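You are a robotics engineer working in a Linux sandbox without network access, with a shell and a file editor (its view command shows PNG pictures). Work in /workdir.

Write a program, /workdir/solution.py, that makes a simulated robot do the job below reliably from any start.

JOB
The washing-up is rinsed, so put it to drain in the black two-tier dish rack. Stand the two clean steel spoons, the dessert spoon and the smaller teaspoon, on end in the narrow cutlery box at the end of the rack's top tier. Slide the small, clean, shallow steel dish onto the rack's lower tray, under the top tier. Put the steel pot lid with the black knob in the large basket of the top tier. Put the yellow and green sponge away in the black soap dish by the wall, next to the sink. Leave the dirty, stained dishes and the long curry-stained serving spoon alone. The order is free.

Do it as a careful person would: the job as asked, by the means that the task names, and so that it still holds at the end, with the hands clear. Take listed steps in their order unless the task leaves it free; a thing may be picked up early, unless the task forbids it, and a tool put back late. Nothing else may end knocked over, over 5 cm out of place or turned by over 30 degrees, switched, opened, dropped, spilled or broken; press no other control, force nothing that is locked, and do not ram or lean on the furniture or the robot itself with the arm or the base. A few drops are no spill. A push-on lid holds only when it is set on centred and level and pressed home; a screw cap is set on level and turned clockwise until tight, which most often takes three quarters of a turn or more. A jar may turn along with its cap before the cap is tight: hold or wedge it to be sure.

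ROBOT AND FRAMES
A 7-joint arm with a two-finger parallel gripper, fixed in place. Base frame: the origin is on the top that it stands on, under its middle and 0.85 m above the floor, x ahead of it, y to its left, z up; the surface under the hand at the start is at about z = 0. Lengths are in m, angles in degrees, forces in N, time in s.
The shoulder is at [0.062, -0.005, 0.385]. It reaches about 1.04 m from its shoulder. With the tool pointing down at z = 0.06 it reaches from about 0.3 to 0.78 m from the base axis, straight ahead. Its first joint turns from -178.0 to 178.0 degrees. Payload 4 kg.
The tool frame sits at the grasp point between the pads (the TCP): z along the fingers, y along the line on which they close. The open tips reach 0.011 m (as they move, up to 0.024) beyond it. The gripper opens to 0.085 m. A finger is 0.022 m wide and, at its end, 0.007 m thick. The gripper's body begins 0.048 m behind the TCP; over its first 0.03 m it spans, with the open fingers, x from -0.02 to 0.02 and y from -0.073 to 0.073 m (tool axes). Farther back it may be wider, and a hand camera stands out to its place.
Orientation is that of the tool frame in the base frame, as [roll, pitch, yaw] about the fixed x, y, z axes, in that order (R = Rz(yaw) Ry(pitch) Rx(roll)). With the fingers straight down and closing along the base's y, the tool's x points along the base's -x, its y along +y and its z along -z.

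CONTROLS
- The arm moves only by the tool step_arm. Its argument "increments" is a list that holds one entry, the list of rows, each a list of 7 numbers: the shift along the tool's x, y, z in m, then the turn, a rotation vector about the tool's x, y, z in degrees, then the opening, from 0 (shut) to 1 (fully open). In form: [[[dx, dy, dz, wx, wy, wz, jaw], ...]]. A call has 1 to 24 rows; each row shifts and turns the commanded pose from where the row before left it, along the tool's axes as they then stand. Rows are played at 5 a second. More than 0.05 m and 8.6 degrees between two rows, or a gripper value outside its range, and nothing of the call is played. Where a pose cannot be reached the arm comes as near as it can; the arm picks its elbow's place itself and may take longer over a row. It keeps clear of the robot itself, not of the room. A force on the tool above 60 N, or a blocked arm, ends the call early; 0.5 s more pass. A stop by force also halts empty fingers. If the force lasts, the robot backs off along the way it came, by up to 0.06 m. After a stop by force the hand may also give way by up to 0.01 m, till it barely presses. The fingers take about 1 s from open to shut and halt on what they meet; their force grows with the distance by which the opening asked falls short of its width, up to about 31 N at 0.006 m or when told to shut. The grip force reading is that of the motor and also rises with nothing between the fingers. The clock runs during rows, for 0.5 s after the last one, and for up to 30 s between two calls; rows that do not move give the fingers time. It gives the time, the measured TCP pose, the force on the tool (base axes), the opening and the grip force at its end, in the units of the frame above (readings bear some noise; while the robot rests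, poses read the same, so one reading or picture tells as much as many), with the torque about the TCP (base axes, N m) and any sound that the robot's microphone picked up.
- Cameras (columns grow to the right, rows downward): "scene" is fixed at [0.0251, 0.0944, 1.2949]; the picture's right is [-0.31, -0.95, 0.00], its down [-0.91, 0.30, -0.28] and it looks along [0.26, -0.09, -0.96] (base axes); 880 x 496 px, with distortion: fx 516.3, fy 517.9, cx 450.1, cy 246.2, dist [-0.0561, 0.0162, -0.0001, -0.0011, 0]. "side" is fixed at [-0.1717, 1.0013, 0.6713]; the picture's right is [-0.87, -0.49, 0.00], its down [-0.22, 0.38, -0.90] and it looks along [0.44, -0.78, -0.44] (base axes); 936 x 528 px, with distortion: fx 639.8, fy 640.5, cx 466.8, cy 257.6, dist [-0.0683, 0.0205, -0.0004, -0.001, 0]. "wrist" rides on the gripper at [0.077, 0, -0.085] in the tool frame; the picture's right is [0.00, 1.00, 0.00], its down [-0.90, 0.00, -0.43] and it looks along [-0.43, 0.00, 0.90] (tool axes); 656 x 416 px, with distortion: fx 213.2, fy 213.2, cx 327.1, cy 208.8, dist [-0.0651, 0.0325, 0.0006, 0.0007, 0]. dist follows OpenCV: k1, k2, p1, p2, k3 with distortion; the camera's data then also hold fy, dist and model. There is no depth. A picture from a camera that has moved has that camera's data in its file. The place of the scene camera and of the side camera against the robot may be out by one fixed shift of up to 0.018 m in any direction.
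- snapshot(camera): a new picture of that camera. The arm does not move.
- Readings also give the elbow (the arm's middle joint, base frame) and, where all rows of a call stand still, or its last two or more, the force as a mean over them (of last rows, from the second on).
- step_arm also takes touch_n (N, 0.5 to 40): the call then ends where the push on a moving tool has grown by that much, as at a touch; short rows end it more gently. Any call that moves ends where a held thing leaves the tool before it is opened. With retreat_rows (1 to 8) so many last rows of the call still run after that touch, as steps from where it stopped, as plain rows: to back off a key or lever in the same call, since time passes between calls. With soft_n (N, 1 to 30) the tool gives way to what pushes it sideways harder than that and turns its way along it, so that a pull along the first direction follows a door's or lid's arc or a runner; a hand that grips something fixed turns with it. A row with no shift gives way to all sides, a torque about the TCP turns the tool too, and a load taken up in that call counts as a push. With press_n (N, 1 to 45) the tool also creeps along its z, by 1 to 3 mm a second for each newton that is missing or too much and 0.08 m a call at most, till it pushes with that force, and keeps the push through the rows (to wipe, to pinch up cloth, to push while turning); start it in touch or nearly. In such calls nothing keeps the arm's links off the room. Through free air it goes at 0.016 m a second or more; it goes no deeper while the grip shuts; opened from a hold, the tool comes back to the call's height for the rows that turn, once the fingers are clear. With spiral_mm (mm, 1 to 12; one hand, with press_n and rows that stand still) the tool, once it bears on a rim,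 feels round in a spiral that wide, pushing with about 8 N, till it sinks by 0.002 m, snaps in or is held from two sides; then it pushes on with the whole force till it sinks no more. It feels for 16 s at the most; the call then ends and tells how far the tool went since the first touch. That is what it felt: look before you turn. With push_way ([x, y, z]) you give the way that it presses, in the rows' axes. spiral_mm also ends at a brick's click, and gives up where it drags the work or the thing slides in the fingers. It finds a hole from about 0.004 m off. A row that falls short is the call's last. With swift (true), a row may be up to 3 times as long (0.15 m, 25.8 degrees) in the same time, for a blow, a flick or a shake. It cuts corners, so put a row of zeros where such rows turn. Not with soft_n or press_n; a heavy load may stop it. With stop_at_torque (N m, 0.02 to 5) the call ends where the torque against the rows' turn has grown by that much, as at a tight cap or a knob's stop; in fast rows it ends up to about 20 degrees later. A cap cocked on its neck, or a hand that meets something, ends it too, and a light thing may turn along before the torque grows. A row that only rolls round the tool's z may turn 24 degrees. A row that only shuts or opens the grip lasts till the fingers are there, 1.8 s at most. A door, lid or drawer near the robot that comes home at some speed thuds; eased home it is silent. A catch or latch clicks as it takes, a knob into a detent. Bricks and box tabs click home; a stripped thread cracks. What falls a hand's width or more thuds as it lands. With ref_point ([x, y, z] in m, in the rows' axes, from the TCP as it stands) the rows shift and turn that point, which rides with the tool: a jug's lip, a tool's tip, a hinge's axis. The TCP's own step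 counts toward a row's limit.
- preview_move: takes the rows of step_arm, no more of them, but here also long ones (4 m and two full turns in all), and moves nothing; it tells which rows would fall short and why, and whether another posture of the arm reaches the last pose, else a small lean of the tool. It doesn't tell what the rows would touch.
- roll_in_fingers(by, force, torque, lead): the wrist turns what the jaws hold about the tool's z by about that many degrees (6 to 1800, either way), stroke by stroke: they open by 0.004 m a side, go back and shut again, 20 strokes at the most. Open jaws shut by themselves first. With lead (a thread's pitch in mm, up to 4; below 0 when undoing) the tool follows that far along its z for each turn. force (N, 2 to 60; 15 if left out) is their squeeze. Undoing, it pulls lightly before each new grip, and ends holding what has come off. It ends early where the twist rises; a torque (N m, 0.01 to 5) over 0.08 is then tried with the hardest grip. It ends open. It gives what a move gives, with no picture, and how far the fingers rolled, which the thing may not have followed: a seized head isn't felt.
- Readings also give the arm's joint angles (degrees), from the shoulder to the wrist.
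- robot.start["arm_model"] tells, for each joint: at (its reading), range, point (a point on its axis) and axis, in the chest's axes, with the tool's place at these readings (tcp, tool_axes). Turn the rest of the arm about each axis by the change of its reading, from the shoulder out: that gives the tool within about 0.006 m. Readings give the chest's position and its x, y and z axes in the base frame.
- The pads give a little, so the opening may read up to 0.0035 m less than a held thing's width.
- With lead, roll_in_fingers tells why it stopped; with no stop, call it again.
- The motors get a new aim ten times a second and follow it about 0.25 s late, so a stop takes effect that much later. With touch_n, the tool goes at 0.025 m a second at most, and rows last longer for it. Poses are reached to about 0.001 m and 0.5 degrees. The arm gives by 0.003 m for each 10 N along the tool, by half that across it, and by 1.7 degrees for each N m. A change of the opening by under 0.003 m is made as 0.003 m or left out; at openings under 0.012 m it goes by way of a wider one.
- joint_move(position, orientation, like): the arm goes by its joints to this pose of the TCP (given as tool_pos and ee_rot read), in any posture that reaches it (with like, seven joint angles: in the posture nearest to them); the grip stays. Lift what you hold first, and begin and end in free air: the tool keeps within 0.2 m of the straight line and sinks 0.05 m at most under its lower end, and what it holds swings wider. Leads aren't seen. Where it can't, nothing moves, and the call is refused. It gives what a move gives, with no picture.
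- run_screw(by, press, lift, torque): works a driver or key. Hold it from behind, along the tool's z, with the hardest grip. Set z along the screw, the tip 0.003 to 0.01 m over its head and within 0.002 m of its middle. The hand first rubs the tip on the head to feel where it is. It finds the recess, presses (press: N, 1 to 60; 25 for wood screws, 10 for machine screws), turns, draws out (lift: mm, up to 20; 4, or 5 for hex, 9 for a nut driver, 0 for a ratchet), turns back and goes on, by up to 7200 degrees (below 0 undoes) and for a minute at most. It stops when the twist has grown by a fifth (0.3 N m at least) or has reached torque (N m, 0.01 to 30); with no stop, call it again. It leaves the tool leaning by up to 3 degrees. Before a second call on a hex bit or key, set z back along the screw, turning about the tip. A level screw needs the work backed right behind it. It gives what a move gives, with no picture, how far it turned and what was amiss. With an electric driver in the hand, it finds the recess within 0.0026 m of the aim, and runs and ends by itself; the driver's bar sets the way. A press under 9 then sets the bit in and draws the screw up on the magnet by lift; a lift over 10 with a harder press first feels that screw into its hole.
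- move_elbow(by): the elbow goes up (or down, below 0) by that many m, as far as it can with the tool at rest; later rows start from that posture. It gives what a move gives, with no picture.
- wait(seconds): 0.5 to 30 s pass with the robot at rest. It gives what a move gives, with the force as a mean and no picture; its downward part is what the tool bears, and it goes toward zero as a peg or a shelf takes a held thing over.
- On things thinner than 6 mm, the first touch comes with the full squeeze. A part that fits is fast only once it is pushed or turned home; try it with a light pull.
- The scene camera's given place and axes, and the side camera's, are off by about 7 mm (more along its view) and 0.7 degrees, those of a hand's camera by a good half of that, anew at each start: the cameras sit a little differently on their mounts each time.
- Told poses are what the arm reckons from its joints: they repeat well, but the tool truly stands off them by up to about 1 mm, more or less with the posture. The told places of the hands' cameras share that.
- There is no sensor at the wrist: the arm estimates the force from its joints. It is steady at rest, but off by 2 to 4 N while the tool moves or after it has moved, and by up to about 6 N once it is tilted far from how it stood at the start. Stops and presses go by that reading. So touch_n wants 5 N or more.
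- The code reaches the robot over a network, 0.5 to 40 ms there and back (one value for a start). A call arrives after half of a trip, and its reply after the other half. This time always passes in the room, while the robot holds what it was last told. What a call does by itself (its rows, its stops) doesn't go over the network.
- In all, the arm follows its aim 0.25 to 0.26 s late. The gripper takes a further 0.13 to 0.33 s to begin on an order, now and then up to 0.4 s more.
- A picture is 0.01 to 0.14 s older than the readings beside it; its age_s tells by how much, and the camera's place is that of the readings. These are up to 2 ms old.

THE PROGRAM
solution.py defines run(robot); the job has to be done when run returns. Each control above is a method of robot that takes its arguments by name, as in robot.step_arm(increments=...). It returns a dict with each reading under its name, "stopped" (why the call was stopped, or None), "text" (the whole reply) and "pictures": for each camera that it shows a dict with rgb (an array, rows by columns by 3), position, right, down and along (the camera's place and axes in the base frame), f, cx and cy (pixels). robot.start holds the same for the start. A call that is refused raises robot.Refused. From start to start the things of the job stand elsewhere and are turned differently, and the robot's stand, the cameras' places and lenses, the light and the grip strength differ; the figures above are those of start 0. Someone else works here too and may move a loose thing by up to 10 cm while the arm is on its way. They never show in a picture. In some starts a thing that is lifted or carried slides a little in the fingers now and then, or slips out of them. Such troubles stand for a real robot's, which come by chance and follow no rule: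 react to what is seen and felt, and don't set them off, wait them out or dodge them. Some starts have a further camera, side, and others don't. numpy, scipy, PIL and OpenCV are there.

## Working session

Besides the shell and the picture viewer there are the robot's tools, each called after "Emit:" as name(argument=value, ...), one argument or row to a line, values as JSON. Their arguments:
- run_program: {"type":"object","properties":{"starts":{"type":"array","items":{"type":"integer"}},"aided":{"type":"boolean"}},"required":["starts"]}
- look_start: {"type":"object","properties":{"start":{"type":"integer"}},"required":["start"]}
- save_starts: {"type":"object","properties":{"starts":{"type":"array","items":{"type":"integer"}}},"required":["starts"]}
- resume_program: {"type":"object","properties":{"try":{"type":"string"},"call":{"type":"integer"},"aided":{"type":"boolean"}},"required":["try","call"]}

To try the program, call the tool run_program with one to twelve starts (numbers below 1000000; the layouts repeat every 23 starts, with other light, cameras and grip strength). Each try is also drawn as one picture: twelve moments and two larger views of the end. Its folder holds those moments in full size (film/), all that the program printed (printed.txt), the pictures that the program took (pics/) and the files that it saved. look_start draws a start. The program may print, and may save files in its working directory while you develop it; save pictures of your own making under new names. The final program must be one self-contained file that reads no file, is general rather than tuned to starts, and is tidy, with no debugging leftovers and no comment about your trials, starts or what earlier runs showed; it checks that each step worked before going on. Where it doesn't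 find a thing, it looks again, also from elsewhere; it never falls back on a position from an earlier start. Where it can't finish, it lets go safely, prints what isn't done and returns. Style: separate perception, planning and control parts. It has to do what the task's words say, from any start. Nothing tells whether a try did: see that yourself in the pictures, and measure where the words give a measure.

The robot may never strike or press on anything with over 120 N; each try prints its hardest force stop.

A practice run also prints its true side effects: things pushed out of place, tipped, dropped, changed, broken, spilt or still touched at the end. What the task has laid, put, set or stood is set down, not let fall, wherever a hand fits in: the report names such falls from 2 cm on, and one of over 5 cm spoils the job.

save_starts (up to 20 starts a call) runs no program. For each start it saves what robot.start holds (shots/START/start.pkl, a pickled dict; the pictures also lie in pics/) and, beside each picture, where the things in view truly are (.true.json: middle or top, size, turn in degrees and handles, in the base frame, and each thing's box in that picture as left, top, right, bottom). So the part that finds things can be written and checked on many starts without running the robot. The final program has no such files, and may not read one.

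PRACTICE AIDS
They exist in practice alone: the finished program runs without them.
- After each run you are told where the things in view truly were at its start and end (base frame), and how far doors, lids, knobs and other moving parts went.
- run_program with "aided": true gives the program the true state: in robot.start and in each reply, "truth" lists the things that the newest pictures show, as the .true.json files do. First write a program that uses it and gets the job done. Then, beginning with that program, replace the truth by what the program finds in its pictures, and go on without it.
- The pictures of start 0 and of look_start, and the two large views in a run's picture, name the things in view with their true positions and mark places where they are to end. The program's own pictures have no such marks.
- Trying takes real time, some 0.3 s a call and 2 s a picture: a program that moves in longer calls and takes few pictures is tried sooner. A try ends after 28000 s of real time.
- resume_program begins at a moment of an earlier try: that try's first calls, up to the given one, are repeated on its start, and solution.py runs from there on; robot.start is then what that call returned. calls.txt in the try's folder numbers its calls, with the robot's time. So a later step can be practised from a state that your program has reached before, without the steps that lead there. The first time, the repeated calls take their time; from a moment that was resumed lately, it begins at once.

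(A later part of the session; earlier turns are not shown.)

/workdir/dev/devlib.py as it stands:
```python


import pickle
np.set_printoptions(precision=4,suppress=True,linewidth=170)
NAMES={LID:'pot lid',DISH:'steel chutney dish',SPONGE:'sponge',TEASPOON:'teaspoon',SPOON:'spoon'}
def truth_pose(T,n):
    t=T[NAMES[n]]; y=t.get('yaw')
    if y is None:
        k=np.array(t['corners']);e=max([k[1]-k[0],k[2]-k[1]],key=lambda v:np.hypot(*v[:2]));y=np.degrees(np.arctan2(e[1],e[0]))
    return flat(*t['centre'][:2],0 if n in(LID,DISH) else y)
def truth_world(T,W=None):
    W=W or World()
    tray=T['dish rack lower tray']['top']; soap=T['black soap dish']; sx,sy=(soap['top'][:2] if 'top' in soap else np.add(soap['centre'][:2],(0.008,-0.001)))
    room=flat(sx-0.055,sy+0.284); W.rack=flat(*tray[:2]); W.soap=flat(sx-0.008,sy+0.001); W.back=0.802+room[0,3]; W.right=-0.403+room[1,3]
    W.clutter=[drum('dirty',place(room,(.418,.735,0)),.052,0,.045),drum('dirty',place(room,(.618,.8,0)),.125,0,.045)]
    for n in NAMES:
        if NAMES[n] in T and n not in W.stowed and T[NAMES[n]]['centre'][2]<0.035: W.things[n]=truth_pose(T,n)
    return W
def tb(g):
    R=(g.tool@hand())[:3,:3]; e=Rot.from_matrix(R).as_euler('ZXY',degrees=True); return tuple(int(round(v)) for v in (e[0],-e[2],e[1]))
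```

```bash
cd /workdir; ls dev dev/src; wc -l dev/src/*; cat dev/mk.sh; df -h . | tail -1
```

```text
dev:
a1.py
a2.py
base.py
base2.py
brief.py
cal.py
cam.py
devcls.py
devlib.py
e1.py
e10.py
e11.py
e2.py
e3.py
e4.py
e5.py
e6.py
e7.py
e8.py
e9.py
ed.py
fake.py
fakeall.sh
he0.npy
held.pkl
kin.py
log.py
m1.png
m2.png
mk.sh
mont.py
p
rep.py
src
src_v1
src_v2
src_v3
src_v4
summ.py
summ.txt
summ2.py
t.py
t2.py
t3.py
t4.py
t5.py
t6.py
t7.py
t_drag.py
t_mat.py
t_res.py
t_sag.py

dev/src:
00_head.py
10_view.py
12_things.py
14_eye.py
20_kin.py
22_plan.py
24_task.py
26_moves.py
30_arm.py
40_job.py
  141 dev/src/00_head.py
  245 dev/src/10_view.py
  276 dev/src/12_things.py
   91 dev/src/14_eye.py
  137 dev/src/20_kin.py
  153 dev/src/22_plan.py
  116 dev/src/24_task.py
  389 dev/src/26_moves.py
  100 dev/src/30_arm.py
  275 dev/src/40_job.py
 1923 total
#!/bin/bash
# mk.sh -> final program; mk.sh dev -> with logging
cd /workdir; cat dev/src/*.py > solution.py
if [ -n "$1" ]; then cat dev/devlib.py dev/log.py >> solution.py; fi
if [ -n "$2" ]; then cat "$2" >> solution.py; fi
python3 -m py_compile solution.py
/dev/vda        252G  7.5G   74G  10% /
```

```bash
cd /workdir/dev/src; cat 00_head* 10_view* 12_things*
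```

```text
"""Puts the rinsed washing-up in the dish rack and the sponge in the soap dish.

Perception finds the furniture and the things with the hand's camera, planning chooses grasps and
collision-free motions, and control carries them out and checks each step.
Lengths are in metres and poses are 4 x 4 matrices in the base frame.
"""
import collections
import functools
import itertools
from dataclasses import dataclass, field, replace

import cv2
import numpy as np
from scipy.spatial.transform import Rotation as Rot

# Geometry ---------------------------------------------------------------------------------------

X, Y, Z = np.eye(3)
inv = np.linalg.inv


def unit(v):
    v = np.asarray(v, float)
    return v / np.maximum(np.linalg.norm(v, axis=-1, keepdims=True), 1e-12)


def spin(axis, angle):
    """Rotation matrices about a unit axis by angles in radians (any batch shape)."""
    x, y, z = axis
    k = np.array([[0, -z, y], [z, 0, -x], [-y, x, 0]], float)
    a = np.asarray(angle, float)[..., None, None]
    return np.eye(3) + np.sin(a) * k + (1 - np.cos(a)) * (k @ k)


def frame(position=(0, 0, 0), rotation=np.eye(3)):
    pose = np.eye(4)
    pose[:3, :3], pose[:3, 3] = rotation, position
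    return pose


def shift(x=0.0, y=0.0, z=0.0):
    return frame((x, y, z))


def turn(axis, degrees):
    return frame(rotation=spin(axis, np.radians(degrees)))


def flat(x, y, yaw=0.0, z=0.0):
    """The pose of a thing that stands level."""
    return shift(x, y, z) @ turn(Z, yaw)


def yaw_of(pose):
    return np.degrees(np.arctan2(pose[1, 0], pose[0, 0]))


def wrapped(degrees):
    return (degrees + 180) % 360 - 180


def place(pose, points):
    """Points given in a pose's own axes, in the base frame."""
    return np.asarray(points, float) @ pose[:3, :3].T + pose[:3, 3]


def hand(heading=0.0, tilt=0.0, bank=0.0):
    """The tool's orientation, in degrees. The camera looks toward the heading. A positive tilt swings
    the fingers from straight down toward the heading (camera below), a positive bank to its left."""
    return turn(Z, heading) @ turn(X, bank) @ turn(Y, -tilt) @ np.diag([-1.0, 1.0, -1.0, 1.0])


def between(a, b, step=0.01, degrees=3.0):
    """Evenly spaced poses on the straight way from a to b, without a."""
    move, twist = b[:3, 3] - a[:3, 3], Rot.from_matrix(a[:3, :3].T @ b[:3, :3]).as_rotvec()
    count = int(np.ceil(max(np.linalg.norm(move) / step, np.degrees(np.linalg.norm(twist)) / degrees, 1) - 1e-6))
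    return [frame(a[:3, 3] + t * move, a[:3, :3] @ Rot.from_rotvec(t * twist).as_matrix())
            for t in np.arange(1, count + 1) / count]


def through(poses, step=0.01, degrees=3.0):
    """Evenly spaced poses on the straight ways through some poses."""
    return [poses[0]] + [pose for a, b in zip(poses, poses[1:]) for pose in between(a, b, step, degrees)]


def raised(pose, by):
    return shift(z=by) @ pose


def nudge(numbers):
    """The small motions that rows of six numbers stand for: a shift and a rotation vector."""
    motion = np.tile(np.eye(4), (*np.shape(numbers)[:-1], 1, 1))
    motion[..., :3, 3], motion[..., :3, :3] = numbers[..., :3], Rot.from_rotvec(numbers[..., 3:]).as_matrix()
    return motion


def least(costs, size, rounds, count):
    """Numbers, each of about 0 +- 1, with the least cost, by drawing trials ever closer to the best ones."""
    rng = np.random.default_rng(0)
    middle, shape = np.zeros(size), np.eye(size)
    for _ in range(rounds):
        trials = middle + rng.normal(size=(count, size)) @ np.linalg.cholesky(shape).T
        best = trials[np.argsort(costs(trials))[:count // 6]]
        gain = best.mean(0) - middle
        middle, shape = middle + gain, 0.25 * shape + 0.75 * (np.cov(best.T) + 0.4 * np.outer(gain, gain))
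    return middle


# What the things look like ------------------------------------------------------------------------

LID, DISH, SPONGE, TEASPOON, SPOON = "pot lid", "steel dish", "sponge", "teaspoon", "dessert spoon"
LID_RADIUS, LID_HEIGHT, KNOB_RADIUS, KNOB_LEVEL = 0.106, 0.056, 0.018, 0.049
DISH_RADIUS, DISH_HEIGHT = 0.046, 0.03
SPONGE_SIZE = (0.09, 0.06, 0.032)
SPOON_LENGTH = {TEASPOON: 0.14, SPOON: 0.189}
# Stations along a spoon from the handle's end to the bowl's tip: place, half width and height, in lengths.
SPOON_SHAPE = np.array([[-0.494, 0.018, 0.008], [-0.48, 0.029, 0.008], [-0.42, 0.031, 0.008], [-0.3, 0.028, 0.016],
                        [-0.13, 0.022, 0.048], [0.0, 0.018, 0.069], [0.135, 0.017, 0.09], [0.185, 0.03, 0.08],
                        [0.226, 0.08, 0.072], [0.265, 0.1, 0.069], [0.306, 0.106, 0.068], [0.386, 0.098, 0.068],
                        [0.456, 0.066, 0.07], [0.49, 0.038, 0.072], [0.504, 0.008, 0.073]])
# How a spoon can come to rest: hollow side up, rolled to either side, or upside down.
SPOON_ROLLS = (np.eye(4), turn(X, 17), turn(X, -17))
SPOON_FLIP = {name: shift(z=0.105 * length) @ turn(Y, 4) @ turn(X, 180) for name, length in SPOON_LENGTH.items()}
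# Where the fingers hold a spoon, in the tool frame.
SPOON_PINCH = np.array([0, 0, 0.02])
# The rack, in its own frame: x from its open front to its back, y toward the cutlery box.
RACK, SOAP_DISH = "dish rack", "soap dish"
RACK_HALF, RACK_TOP, TIER_FLOOR, TRAY_FLOOR, RIB_TOP = (0.1455, 0.2455), 0.273, 0.179, 0.033, 0.217
DIVIDER, BOX_END, BASKET_MIDDLE = 0.13, 0.229, -0.048
# The middle and the half size of the plain drying mat, which sticks out in front of the rack.
MAT_MIDDLE, MAT_HALF = (-0.054, 0.005), (0.198, 0.25)
# The rim of the fish-shaped soap dish, whose tail points along its x, and the scouring pad in it.
SOAP_RIM = [(0.146, 0.032), (0.118, 0.055), (0.075, 0.078), (0.03, 0.093), (-0.01, 0.097), (-0.055, 0.088),
            (-0.095, 0.06), (-0.123, 0.025), (-0.155, -0.045), (-0.125, -0.078), (-0.065, -0.093), (0, -0.096),
            (0.065, -0.093), (0.118, -0.078), (0.154, -0.06), (0.143, -0.035), (0.138, -0.003)]
SOAP_TOP, SOAP_PAD = 0.05, flat(0.042, -0.006, 8, 0.016)


def spoon_point(name, along):
    """The point of a spoon's shaft or rim that lies so many lengths from its middle toward its tip."""
    return SPOON_LENGTH[name] * np.array([along, 0, np.interp(along, SPOON_SHAPE[:, 0], SPOON_SHAPE[:, 2])])


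# Perception: pictures and the counter's pattern ---------------------------------------------------

def blur(image, sigma):
    return cv2.GaussianBlur(image, (0, 0), sigma)


def sample(image, uv, outside=0.0):
    """Bilinear samples of an image at pixel positions (..., 2)."""
    at = np.asarray(uv, np.float32).reshape(-1, 2)
    padded = np.resize(at, (-(-len(at) // 1024), 1024, 2))
    values = cv2.remap(image, padded, None, cv2.INTER_LINEAR, borderValue=(outside,) * 4)
    return values.reshape(-1, *image.shape[2:])[:len(at)].reshape(*np.shape(uv)[:-1], *image.shape[2:])


def adjust(misfit, count):
    """Numbers, each expected to be 0 +- 1, that best explain misfits of about 1 with some outliers."""
    numbers = np.zeros(count)
    for step in range(7):
        gaps = misfit(numbers)
        if step in (0, 3):
            slopes = np.stack([(misfit(numbers + 0.1 * e) - gaps) / 0.1 for e in np.eye(count)], 1)
        weighted = slopes.T / (1 + (gaps / max(16 / 2 ** step, 1)) ** 2)
        numbers -= np.linalg.solve(weighted @ slopes + np.eye(count), weighted @ gaps + numbers)
    return numbers


@dataclass
class Camera:
    """A camera's pose (x to the right, y down, z along its view) and lens (fx, fy, cx, cy, k1, k2, p1, p2)."""
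    pose: np.ndarray
    lens: np.ndarray

    def project(self, points):
        """The pixels that show points; those behind the camera or far to its side get (-1000, -1000)."""
        fx, fy, cx, cy, k1, k2, p1, p2 = map(float, self.lens)
        pose = self.pose.astype(np.float32)
        x, y, z = np.moveaxis((np.asarray(points, np.float32) - pose[:3, 3]) @ pose[:3, :3], -1, 0)
        ahead = z > 0.4 * np.hypot(x, y)
        x, y = x / np.where(ahead, z, 1), y / np.where(ahead, z, 1)
        r2 = x * x + y * y
        gain = 1 + r2 * (k1 + k2 * r2) + 2 * (p1 * y + p2 * x)
        uv = np.stack([fx * (x * gain + p2 * r2) + cx, fy * (y * gain + p1 * r2) + cy], -1)
        return np.where(ahead[..., None], uv, -1000)

    def hit(self, uv, level=0.0):
        """The points at a height that pixels show."""
        fx, fy, cx, cy = self.lens[:4]
        xy = cv2.undistortPointsIter(np.array(uv, float).reshape(-1, 1, 2), np.array([[fx, 0, cx], [0, fy, cy], Z]),
                                     self.lens[4:], None, None, (cv2.TERM_CRITERIA_COUNT, 12, 0))[:, 0]
        rays = np.c_[xy, np.ones(len(xy))] @ self.pose[:3, :3].T
        return self.pose[:3, 3] + rays * (level - self.pose[2, 3]) / rays[:, 2:]

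    def corrected(self, numbers):
        return Camera(self.pose @ nudge(numbers), self.lens)


class View:
    """A picture of the hand's camera, with the tool's pose and the opening of the fingers."""

    def __init__(self, picture, tool, opening):
        axes = np.array([picture[key] for key in ("right", "down", "along")], float).T
        lens = [picture["f"], picture["fy"], picture["cx"] - 0.5, picture["cy"] - 0.5, *picture["dist"][:4]]
        self.told = Camera(frame(picture["position"], Rot.from_matrix(axes).as_matrix()), np.array(lens, float))
        self.tool, self.opening, self.rgb = tool, opening, np.asarray(picture["rgb"], np.uint8)
        self.brightness = np.percentile(self.rgb.mean(2), 75)
        self.camera = self.free = self.pattern = self.weight = self.lines = self.busy = self.cover = None

    def slopes(self):
        """How fast the colours change down and across the picture."""
        return np.gradient(blur(np.log(self.rgb.astype(np.float32) + 8), 0.6), axis=(0, 1))

    def seen_by(self, camera):
        """Sets the camera, marks the pixels that the hand leaves free, and maps the picture onto the counter."""
        self.camera = camera
        self.free = np.ones(self.rgb.shape[:2], np.float32)
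        pads, body = hand_spheres(self.opening)
        corners = np.array(list(itertools.product((-0.9, 0.9), repeat=3)))
        links = body[:16].reshape(2, 2, 4, 4)
        for part in (pads[pads[:, 1] < 0], pads[pads[:, 1] > 0], links[:, 0], links[:, 1], body[16:19]):
            part = part.reshape(-1, 1, 4)
            uv = camera.project(place(self.tool, part[..., :3] + (part[..., 3:] + 0.001) * corners)).reshape(-1, 2)
            cv2.fillConvexPoly(self.free, cv2.convexHull(uv[uv[:, 0] > -1000].astype(np.int32)), 0)
        self.free[-75:] = self.free[:2] = self.free[:, :2] = self.free[:, -2:] = 0

        uv = camera.project(cell_points())
        down, across = np.gradient(uv[::4, ::4], 4, axis=(0, 1))
        area = np.abs(down[..., 0] * across[..., 1] - down[..., 1] * across[..., 0])
        fineness = cv2.resize(area / np.sqrt((down ** 2 + across ** 2).sum(2) / 2 + 1e-6), CELLS[::-1])
        glare = cv2.morphologyEx((self.rgb.max(2) > 235).astype(np.float32), cv2.MORPH_OPEN, np.ones((11, 11)))
        free = cv2.erode(cv2.remap(self.free * (1 - glare), uv, None, cv2.INTER_NEAREST), np.ones((5, 5)))
        self.weight = free * np.clip(2 * fineness - 0.7, 0, 1)
        tone = np.log(cv2.cvtColor(self.rgb, cv2.COLOR_RGB2GRAY).astype(np.float32) + 8)
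        sharp, soft = (cv2.remap(image, uv, None, cv2.INTER_LINEAR, borderMode=cv2.BORDER_REFLECT)
                       for image in (tone, blur(tone, 1)))
        grey = sharp + np.clip(fineness - 1.2, 0, 1) * (soft - sharp)
        pattern = blur(grey, 0.7) - blur(grey, 2.0)
        self.busy = cv2.erode(np.clip(np.sqrt(blur(pattern ** 2, 1)) / 0.04 - 0.4, 0, 1), disc(0.006))
        self.pattern = pattern / np.exp(0.5 * blur(np.log(blur(pattern ** 2, 2) + 0.02 ** 2), 10))
        dy, dx = np.gradient(self.pattern)
        xx, xy, yy = blur(dx * dx, 3), blur(dx * dy, 3), blur(dy * dy, 3)
        self.lines = np.clip(4 * np.hypot(xx - yy, 2 * xy) / (xx + yy + 0.01) - 2.2, 0, 1)
        self.cover = np.maximum(self.lines, 0.4)

    def colours(self, points):
        """The colours at which points are seen, and whether they are."""
        uv = self.camera.project(points)
        return sample(self.rgb, uv).astype(np.float32), sample(self.free, uv)

    def edges(self, points, directions, faint=0.06):
        """How plainly edges run through some points in some directions, from -1 to 1, and whether they are seen."""
        uv = self.camera.project(points)
        du, dv = np.moveaxis(unit(self.camera.project(points + 0.001 * directions) - uv)[..., None], -2, 0)
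        down, across = (sample(slope, uv) for slope in self.slopes)
        over, along = ((du * down - dv * across) ** 2).mean(-1), ((du * across + dv * down) ** 2).mean(-1)
        return (over - 3 * along) / (over + 3 * along + faint ** 2) + 0.25, sample(self.free, uv)

    def cells_behind(self, points):
        """The cells of the counter that lie behind some points."""
        eye = self.camera.pose[:3, 3].astype(np.float32)
        return cell_of(eye + (points - eye) * eye[2] / np.maximum(eye[2] - points[..., 2:], 0.01))

    def covered(self, points):
        """How surely the counter behind some points is hidden, from 0 to 1, and what this view's word weighs."""
        cells = self.cells_behind(points)
        return sample(self.cover, cells), sample(self.weight, cells)

    def leave_out(self, corners):
        """Takes no notice of the counter behind a convex body."""
        shadow = np.zeros(CELLS, np.float32)
        cv2.fillConvexPoly(shadow, cv2.convexHull(np.ascontiguousarray(self.cells_behind(corners), np.int32)), 1)
        pixels = np.indices(self.free.shape)[::-1, 2::4, 2::4].transpose(1, 2, 0)
        hidden = sample(shadow, cell_of(self.camera.hit(pixels)).reshape(pixels.shape))
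        self.free *= 1 - cv2.resize(hidden, self.free.shape[::-1])
        self.weight *= 1 - shadow


CELL, CORNER, CELLS = 0.0015, np.array([-0.05, -0.4], np.float32), (580, 800)


def cell_points(level=0.0, every=1):
    """The grid on which the counter is mapped: x runs down its rows and y along its columns."""
    x, y = (first + CELL * np.arange(0, count, every) for first, count in zip(CORNER, CELLS))
    return np.stack(np.broadcast_arrays(x[:, None], y, level), -1, dtype=np.float32)


def cell_of(points):
    return ((np.asarray(points)[..., :2] - CORNER) / CELL)[..., ::-1]


class Counter:
    """The speckles of the granite as all views show them. They serve to correct the camera's place,
    and to tell things from the counter: whatever lies there hides them. On the mat, whatever is not plain counts."""
    MOUNT_ERROR = np.array([0.003, 0.003, 0.008] + [0.007] * 3)
    POSE_ERROR = np.array([0.0005] * 3 + [0.001] * 3)
    MATCH_ERROR = 0.0004

    def __init__(self):
        self.correction = np.zeros(6)
        self.mosaic = np.zeros((2, *CELLS), np.float32)
        self.off_mat = np.ones(CELLS, np.float32)

    @staticmethod
    def matches(first, second, both, reach):
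        """Points where two patterns show the same speckles: as the first and as the second has them."""
< truncated lines 309-360 >
...h as covered where it differs from all the others, and frees
        the maps that served for that."""
        for view in views:
            view.weight *= np.abs(self.off_mat) > 0.005
        self.mosaic += sum(map(self.share, views))
        for view in views * 2:
            self.mosaic -= self.share(view)
            other = self.mosaic[0] / (self.mosaic[1] + 1e-3)
            power = np.minimum(blur(view.pattern ** 2 + other ** 2, 1.4), 1.5)
            differs = (blur((view.pattern - other) ** 2, 1.4) + 0.1) / (power + 0.1)
            view.cover = np.where(self.off_mat < 0, view.busy, np.clip(1.4 * differs - 0.4, view.lines, 1))
            self.mosaic += self.share(view)
        for view in views:
            view.pattern = view.lines = view.busy = None

    def register(self, view):
        """Finds the true place of a further view's camera by fitting the view to the mosaic."""
        camera = view.told.corrected(self.correction)
        view.seen_by(camera)
        pattern, weight = self.mosaic
        here, there = self.matches(view.pattern, pattern / (weight + 1e-3), np.minimum(view.weight, weight) > 0.1, 4)
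        if len(here) > 8:
            uv = camera.project(here)
            numbers = adjust(lambda n: (camera.corrected(n * self.POSE_ERROR).hit(uv) - there)[:, :2].ravel()
                             / self.MATCH_ERROR, 6)
            view.seen_by(camera.corrected(numbers * self.POSE_ERROR))
        return view


# Perception: the things ---------------------------------------------------------------------------

def ring(radius, z, count=60):
    angles = np.arange(count) * 2 * np.pi / count
    return np.c_[radius * np.cos(angles), radius * np.sin(angles), np.full(count, z)]


def oblong(half_x, half_y, z, corner, count=80):
    """Evenly spaced points round a rectangle with rounded corners."""
    loop = ring(corner, z, 48) @ spin(Z, 0.06).T
    loop[:, :2] += np.sign(loop[:, :2]) * (half_x - corner, half_y - corner)
    return evenly(loop, count)


def evenly(loop, count):
    loop = np.vstack([loop, loop[:1]])
    way = np.r_[0, np.cumsum(np.linalg.norm(np.diff(loop, axis=0), axis=1))]
    return np.stack([np.interp(np.arange(count) * way[-1] / count, way, axis) for axis in loop.T], 1)


def directions(loop):
    return unit(np.roll(loop, -1, 0) - np.roll(loop, 1, 0))


class Figure:
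    """An outline in a thing's own frame, with points within and around it, and the thing's further edges."""

    def __init__(self, outline, *further, depths=(0.006, 0.014)):
        outward = unit(np.cross(directions(outline), Z))
        self.level = outline[:, 2].mean()
        self.within = np.vstack([outline - depth * outward for depth in depths] or [outline * [1, 0.5, 1]])
        self.around = np.vstack([outline + gap * outward for gap in (0.006, 0.011)])
        self.edges = np.vstack([outline, *further])
        self.directions = np.vstack([directions(loop) for loop in (outline, *further)])


def spoon_figure(name):
    shape = SPOON_SHAPE * SPOON_LENGTH[name]
    return Figure(evenly(np.vstack([shape * [1, -1, 1], shape[::-1]]), 130), depths=())


FIGURES = {LID: Figure(ring(LID_RADIUS, 0.003, 90), ring(KNOB_RADIUS, LID_HEIGHT - 0.002, 20), depths=(0.008, 0.02)),
           DISH: Figure(ring(0.0456, 0.028)),
           SPONGE: Figure(oblong(0.0465, 0.0313, 0.031, 0.006)),
           TEASPOON: spoon_figure(TEASPOON),
           SPOON: spoon_figure(SPOON),
           RACK: Figure(oblong(*RACK_HALF, 0.269, 0.028, 200)),
           SOAP_DISH: Figure(evenly(np.c_[SOAP_RIM, np.full(len(SOAP_RIM), SOAP_TOP)], 100),
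                             place(SOAP_PAD, oblong(0.0375, 0.045, 0, 0.002, 40)))}
YAWS = {LID: [0], DISH: [0], SPONGE: range(0, 180, 10), TEASPOON: range(0, 360, 5), SPOON: range(0, 360, 5),
        RACK: range(-20, 21, 2), SOAP_DISH: range(-30, 31, 5)}
LEAST_LIKENESS = {LID: 0.88, DISH: 0.68, SPONGE: 0.85, TEASPOON: 0.76, SPOON: 0.74, RACK: 1.05, SOAP_DISH: 0.6}
LEAST_CRISPNESS = {LID: 0.68, DISH: 0.5, SPONGE: 0.45, TEASPOON: 0.45, SPOON: 0.45}


def greenness(rgb):
    red, green, blue = np.moveaxis(rgb + 6, -1, 0)
    return np.clip((green / np.maximum(red, 0.8 * blue) - 1.15) / 0.25, 0, 1)


def yellowness(rgb):
    red, green, blue = np.moveaxis(rgb + 6, -1, 0)
    return np.clip((np.minimum(red, 1.5 * green) / blue - 2.3) / 0.7, 0, 1)


def mean_over(readings, axis=-1, doubt=3.0):
    """The weighted mean of (values, weights) from several views, drawn toward zero where little is seen."""
    readings = list(readings)
    return sum((v * w).sum(axis) for v, w in readings) / (sum(w.sum(axis) for _, w in readings) + doubt)


def presence(name, view, points):
    """How much points look as if they lay on a thing: by its colour or, for steel, as it hides the granite."""
    if name not in (SPONGE, RACK, SOAP_DISH):
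        return view.covered(points)
    rgb, seen = view.colours(points)
    return greenness(rgb) if name == SPONGE else np.clip(1.2 - 1.5 * rgb.mean(-1) / view.brightness, 0, 1), seen


def each_placed(poses, points):
    poses = poses.astype(np.float32)
    return points.astype(np.float32) @ poses[:, :3, :3].transpose(0, 2, 1) + poses[:, None, :3, 3]


def contrast(name, views, poses):
    """For each pose, how much more the thing seems to be within its outline than around it."""
    within, around = each_placed(poses, FIGURES[name].within), each_placed(poses, FIGURES[name].around)
    return (mean_over((presence(name, view, within) for view in views), doubt=20)
            - mean_over(presence(name, view, around) for view in views))


def crispness(figure, views, poses):
    """For each pose, how plainly the figure's edges show."""
    points, along = each_placed(poses, figure.edges), figure.directions @ poses[:, :3, :3].transpose(0, 2, 1)
    return mean_over((view.edges(points, along) for view in views), doubt=10)


def climb(score, pose, spread, rounds=7, count=80):
    """The best pose near a given one, and its score. `spread` tells how far to search: along and about
    the pose's own axes, in metres and degrees."""
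    scale = np.array(spread) * [1, 1, 1, np.pi / 180, np.pi / 180, np.pi / 180]
    numbers = least(lambda trials: 0.003 * (trials ** 2).sum(1) - score(pose @ nudge(trials * scale)), 6, rounds, count)
    pose = pose @ nudge(numbers * scale)
    return pose, score(pose[None])[0]


def presence_map(name, views, level):
    """How much each second cell of the grid looks as if a thing were there, at a height."""
    readings = (presence(name, view, cell_points(level, 2)[:, :, None]) for view in views)
    return mean_over(readings, doubt=0.1).astype(np.float32)


def disc(radius):
    return cv2.getStructuringElement(cv2.MORPH_ELLIPSE, (2 * int(radius / (2 * CELL)) + 1,) * 2)


def candidates(name, views, allowed, count):
    """Level poses at which a thing's outline best matches what the views show, from a search of all the counter."""
    figure, cell = FIGURES[name], 2 * CELL
    points, found = cell_points(figure.level, 2), presence_map(name, views, figure.level)
    if name in SPOON_LENGTH:
        found = cv2.morphologyEx(found, cv2.MORPH_TOPHAT, disc(0.028))
    half = int(np.linalg.norm(figure.around, axis=1).max() / cell) + 2

    def stencil(marks, yaw):
        rows, columns = (np.round(place(turn(Z, yaw), marks)[:, :2] / cell).astype(int) + half).T
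        kernel = np.zeros((2 * half + 1,) * 2, np.float32)
        np.add.at(kernel, (rows, columns), 1 / len(marks))
        return kernel

    scores = np.array([cv2.filter2D(found, -1, stencil(figure.within, yaw) - stencil(figure.around, yaw),
                                    borderType=cv2.BORDER_REPLICATE) for yaw in YAWS[name]])
    best, poses = np.where(allowed(points), scores.max(0), -1), []
    for _ in range(count):
        i, j = np.unravel_index(best.argmax(), best.shape)
        poses.append(flat(*points[i, j, :2], YAWS[name][scores[:, i, j].argmax()]))
        best[np.linalg.norm(points - points[i, j], axis=2) < 0.04] = -1
    return poses


def likeness(name, views, poses):
    """For each pose, how well the thing fits the views there."""
    return 0.5 * contrast(name, views, poses) + crispness(FIGURES[name], views, poses)


def settle(name, views, pose):
    """Fits a thing that lies level to the views. Returns its pose and its likeness."""
    yaw = {LID: 0, DISH: 0, RACK: 0.4}.get(name, 1)
    nearer, _ = climb(lambda poses: contrast(name, views, poses), pose, (0.005, 0.005, 0, 0, 0, 4 * yaw), 4, 48)
    fits = [climb(lambda poses: likeness(name, views, poses), first, (wide, wide, 0, 0, 0, 550 * wide * yaw), 7, 72)
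            for first, wide in ((nearer, 0.003), (pose, 0.005))]
    return max(fits, key=lambda fit: fit[1])


def settle_spoon(name, views, pose):
    """Fits a spoon to the views in each way that it can lie on about the line of a pose, and returns the best
    pose and its likeness. The pose leaves out a roll to one side."""
    def fit(poses):
        return likeness(name, views, poses)

    on_line = np.array([pose @ turn(Z, end + skew) @ shift(0.005 * along, 0.002 * aside) for end in (0, 180)
                        for skew in (-2, 0, 2) for along in range(-9, 10) for aside in (-1, 0, 1)])
    fits = [climb(fit, on_line[fit(on_line @ rest).argmax()] @ rest, (0.003, 0.0025, 0, 0, 0, 1.5), 6, 60)
            for rest in (*SPOON_ROLLS, SPOON_FLIP[name])]
    pose, score = fits[np.argmax([score - doubt for (_, score), doubt in zip(fits, (0, 0.03, 0.03, 0.02))])]
    return (flat(*pose[:2, 3], yaw_of(pose)) if pose[2, 2] > 0 else pose), score


def stained(views, pose):
    """Whether there is curry in the middle of a dish."""
    middle = place(pose, np.vstack([ring(radius, 0.01, 12) for radius in (0.008, 0.016, 0.024)]))
    return mean_over((yellowness(rgb), seen) for rgb, seen in (view.colours(middle) for view in views)) > 0.3


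def part_seen(name, views, pose):
    """How much of a thing's outline lies within the free part of some view."""
    return np.max([view.colours(place(pose, FIGURES[name].edges))[1] for view in views], 0).mean()


def best_views(name, views, pose):
    """The few views that show the most of a thing from nearest."""
    def worth(view):
        return part_seen(name, [view], pose) / np.linalg.norm((view.camera.pose - pose)[:3, 3])

    return sorted(views, key=worth)[-4:]


def sightings(name, views, allowed, count=4, leeway=0.0):
    """The poses at which the views show a thing, or with some leeway may show it, with their likeness."""
    fits = [settle(name, best_views(name, views, pose), pose) for pose in candidates(name, views, allowed, count)]
    if name in SPOON_LENGTH:
        fits = [settle_spoon(name, best_views(name, views, pose), pose) for pose, score in fits if score > 0.4]
    return [(pose, score) for pose, score in fits
            if score > LEAST_LIKENESS[name] - leeway and part_seen(name, views, pose) > 0.6
            and not (name in (LID, DISH) and stained(views, pose))]


def in_line(a, b):
    """Whether spoons at two poses would lie on top of each other."""
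    return np.all(np.abs((inv(a) @ b)[:2, 3]) < (0.06, 0.015))


def find(name, views, allowed, rival=None, last_seen=None):
    """The pose of a thing, or None if the views do not show it. What looks more like its rival is the rival.
    In doubt, things are where they were last seen."""
    def rated(thing):
        last = (last_seen or {}).get(thing)
        return [(pose, score + 0.2 * (last is not None and in_line(last, pose)))
                for pose, score in sightings(thing, views, allowed)]

    found = rated(name)
    for taken, better in rated(rival) if rival and found else ():
        found = [(pose, score) for pose, score in found if score > better or not in_line(taken, pose)]
    return max(found, key=lambda fit: fit[1])[0] if found else None


def wall_foot(views, across, positions, stretch):
    """Where the counter meets a wall: the position along an axis (0 or 1) at which an edge best shows.
    If none shows, the wall is taken to be as near as it can be."""
    along = np.eye(3)[1 - across]
    points = np.multiply.outer(positions, np.eye(3)[across])[:, None] + np.multiply.outer(stretch, along)
    strength = mean_over((view.edges(points, along) for view in views), doubt=30)
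    return positions[strength.argmax() if strength.max() > 0.4 else 0]


def blobs(views, allowed):
    """Circles (x, y, radius) that fill whatever of some size hides the counter where `allowed` holds."""
    points = cell_points(0.03, 2)
    hidden = ((blur(presence_map(LID, views, 0.03), 1) > 0.6) & allowed(points)).astype(np.uint8)
    hidden = cv2.morphologyEx(hidden, cv2.MORPH_OPEN, disc(0.006))
    for outline in cv2.findContours(hidden, cv2.RETR_EXTERNAL, cv2.CHAIN_APPROX_SIMPLE)[0]:
        cv2.fillConvexPoly(hidden, cv2.convexHull(outline), 1)
    depth = 2 * CELL * cv2.distanceTransform(hidden, cv2.DIST_L2, 5)
    circles = []
    while depth.max() > 0.022:
        i, j = np.unravel_index(depth.argmax(), depth.shape)
        circles.append((*points[i, j, :2], depth[i, j]))
        depth[np.linalg.norm(points - points[i, j], axis=2) + depth < depth[i, j] + 0.02] = 0
    return circles


def lies_at(name, view, pose, play=0.002):
    """Whether one view shows a thing at a pose, give or take some play."""
    spread = (play, play, play / 3, 0, 0, 400 * play)
    fits = (climb(lambda poses: crispness(FIGURES[name], [view], poses), pose @ roll, spread, 5, 60)
            for roll in SPOON_ROLLS[:3 if name in SPOON_LENGTH else 1])
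    return any(score > LEAST_CRISPNESS[name] for _, score in fits)


def sag_of(name, view, pose):
    """By how many degrees a view shows that a spoon, held at a pose, has sagged in the fingers. 0 if in doubt."""
    pivot = frame(place(view.tool, SPOON_PINCH), pose[:3, :3])

    def fit(pivots):
        return crispness(FIGURES[name], [view], pivots @ inv(pivot) @ pose)

    best, score = max((climb(fit, pivot @ turn(Y, pitch), (0.003, 0.001, 0.0003, 1, 2.5, 0.5), 7, 120)
                       for pitch in range(-15, 16, 5)), key=lambda found: found[1])
    sag = Rot.from_matrix((pivot @ inv(best))[:3, :3]).as_rotvec(degrees=True) @ view.tool[:3, 1]
    return sag if score > 0.5 and abs(sag) > 3 else 0


def stands_at(name, view, pose):
    """Whether one view shows the end of a standing spoon's handle about where the pose has it."""
    figure, foot = FIGURES[name], spoon_point(name, 0.5)
    top = figure.edges[:, 0] < 0.04 - SPOON_LENGTH[name] / 2

    def score(poses):
        along = figure.directions[top] @ poses[:, :3, :3].transpose(0, 2, 1)
        return mean_over([view.edges(each_placed(poses, figure.edges[top] - foot), along, faint=0.03)])

    fits = (climb(score, pose @ shift(*foot) @ turn(Y, lean), (0.001, 0.002, 0.001, 2, 2, 1.5), 6, 120)
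            for lean in (0, -6, 6))
    return any(fit > (0.42 if name == TEASPOON else 0.65) for _, fit in fits)
```

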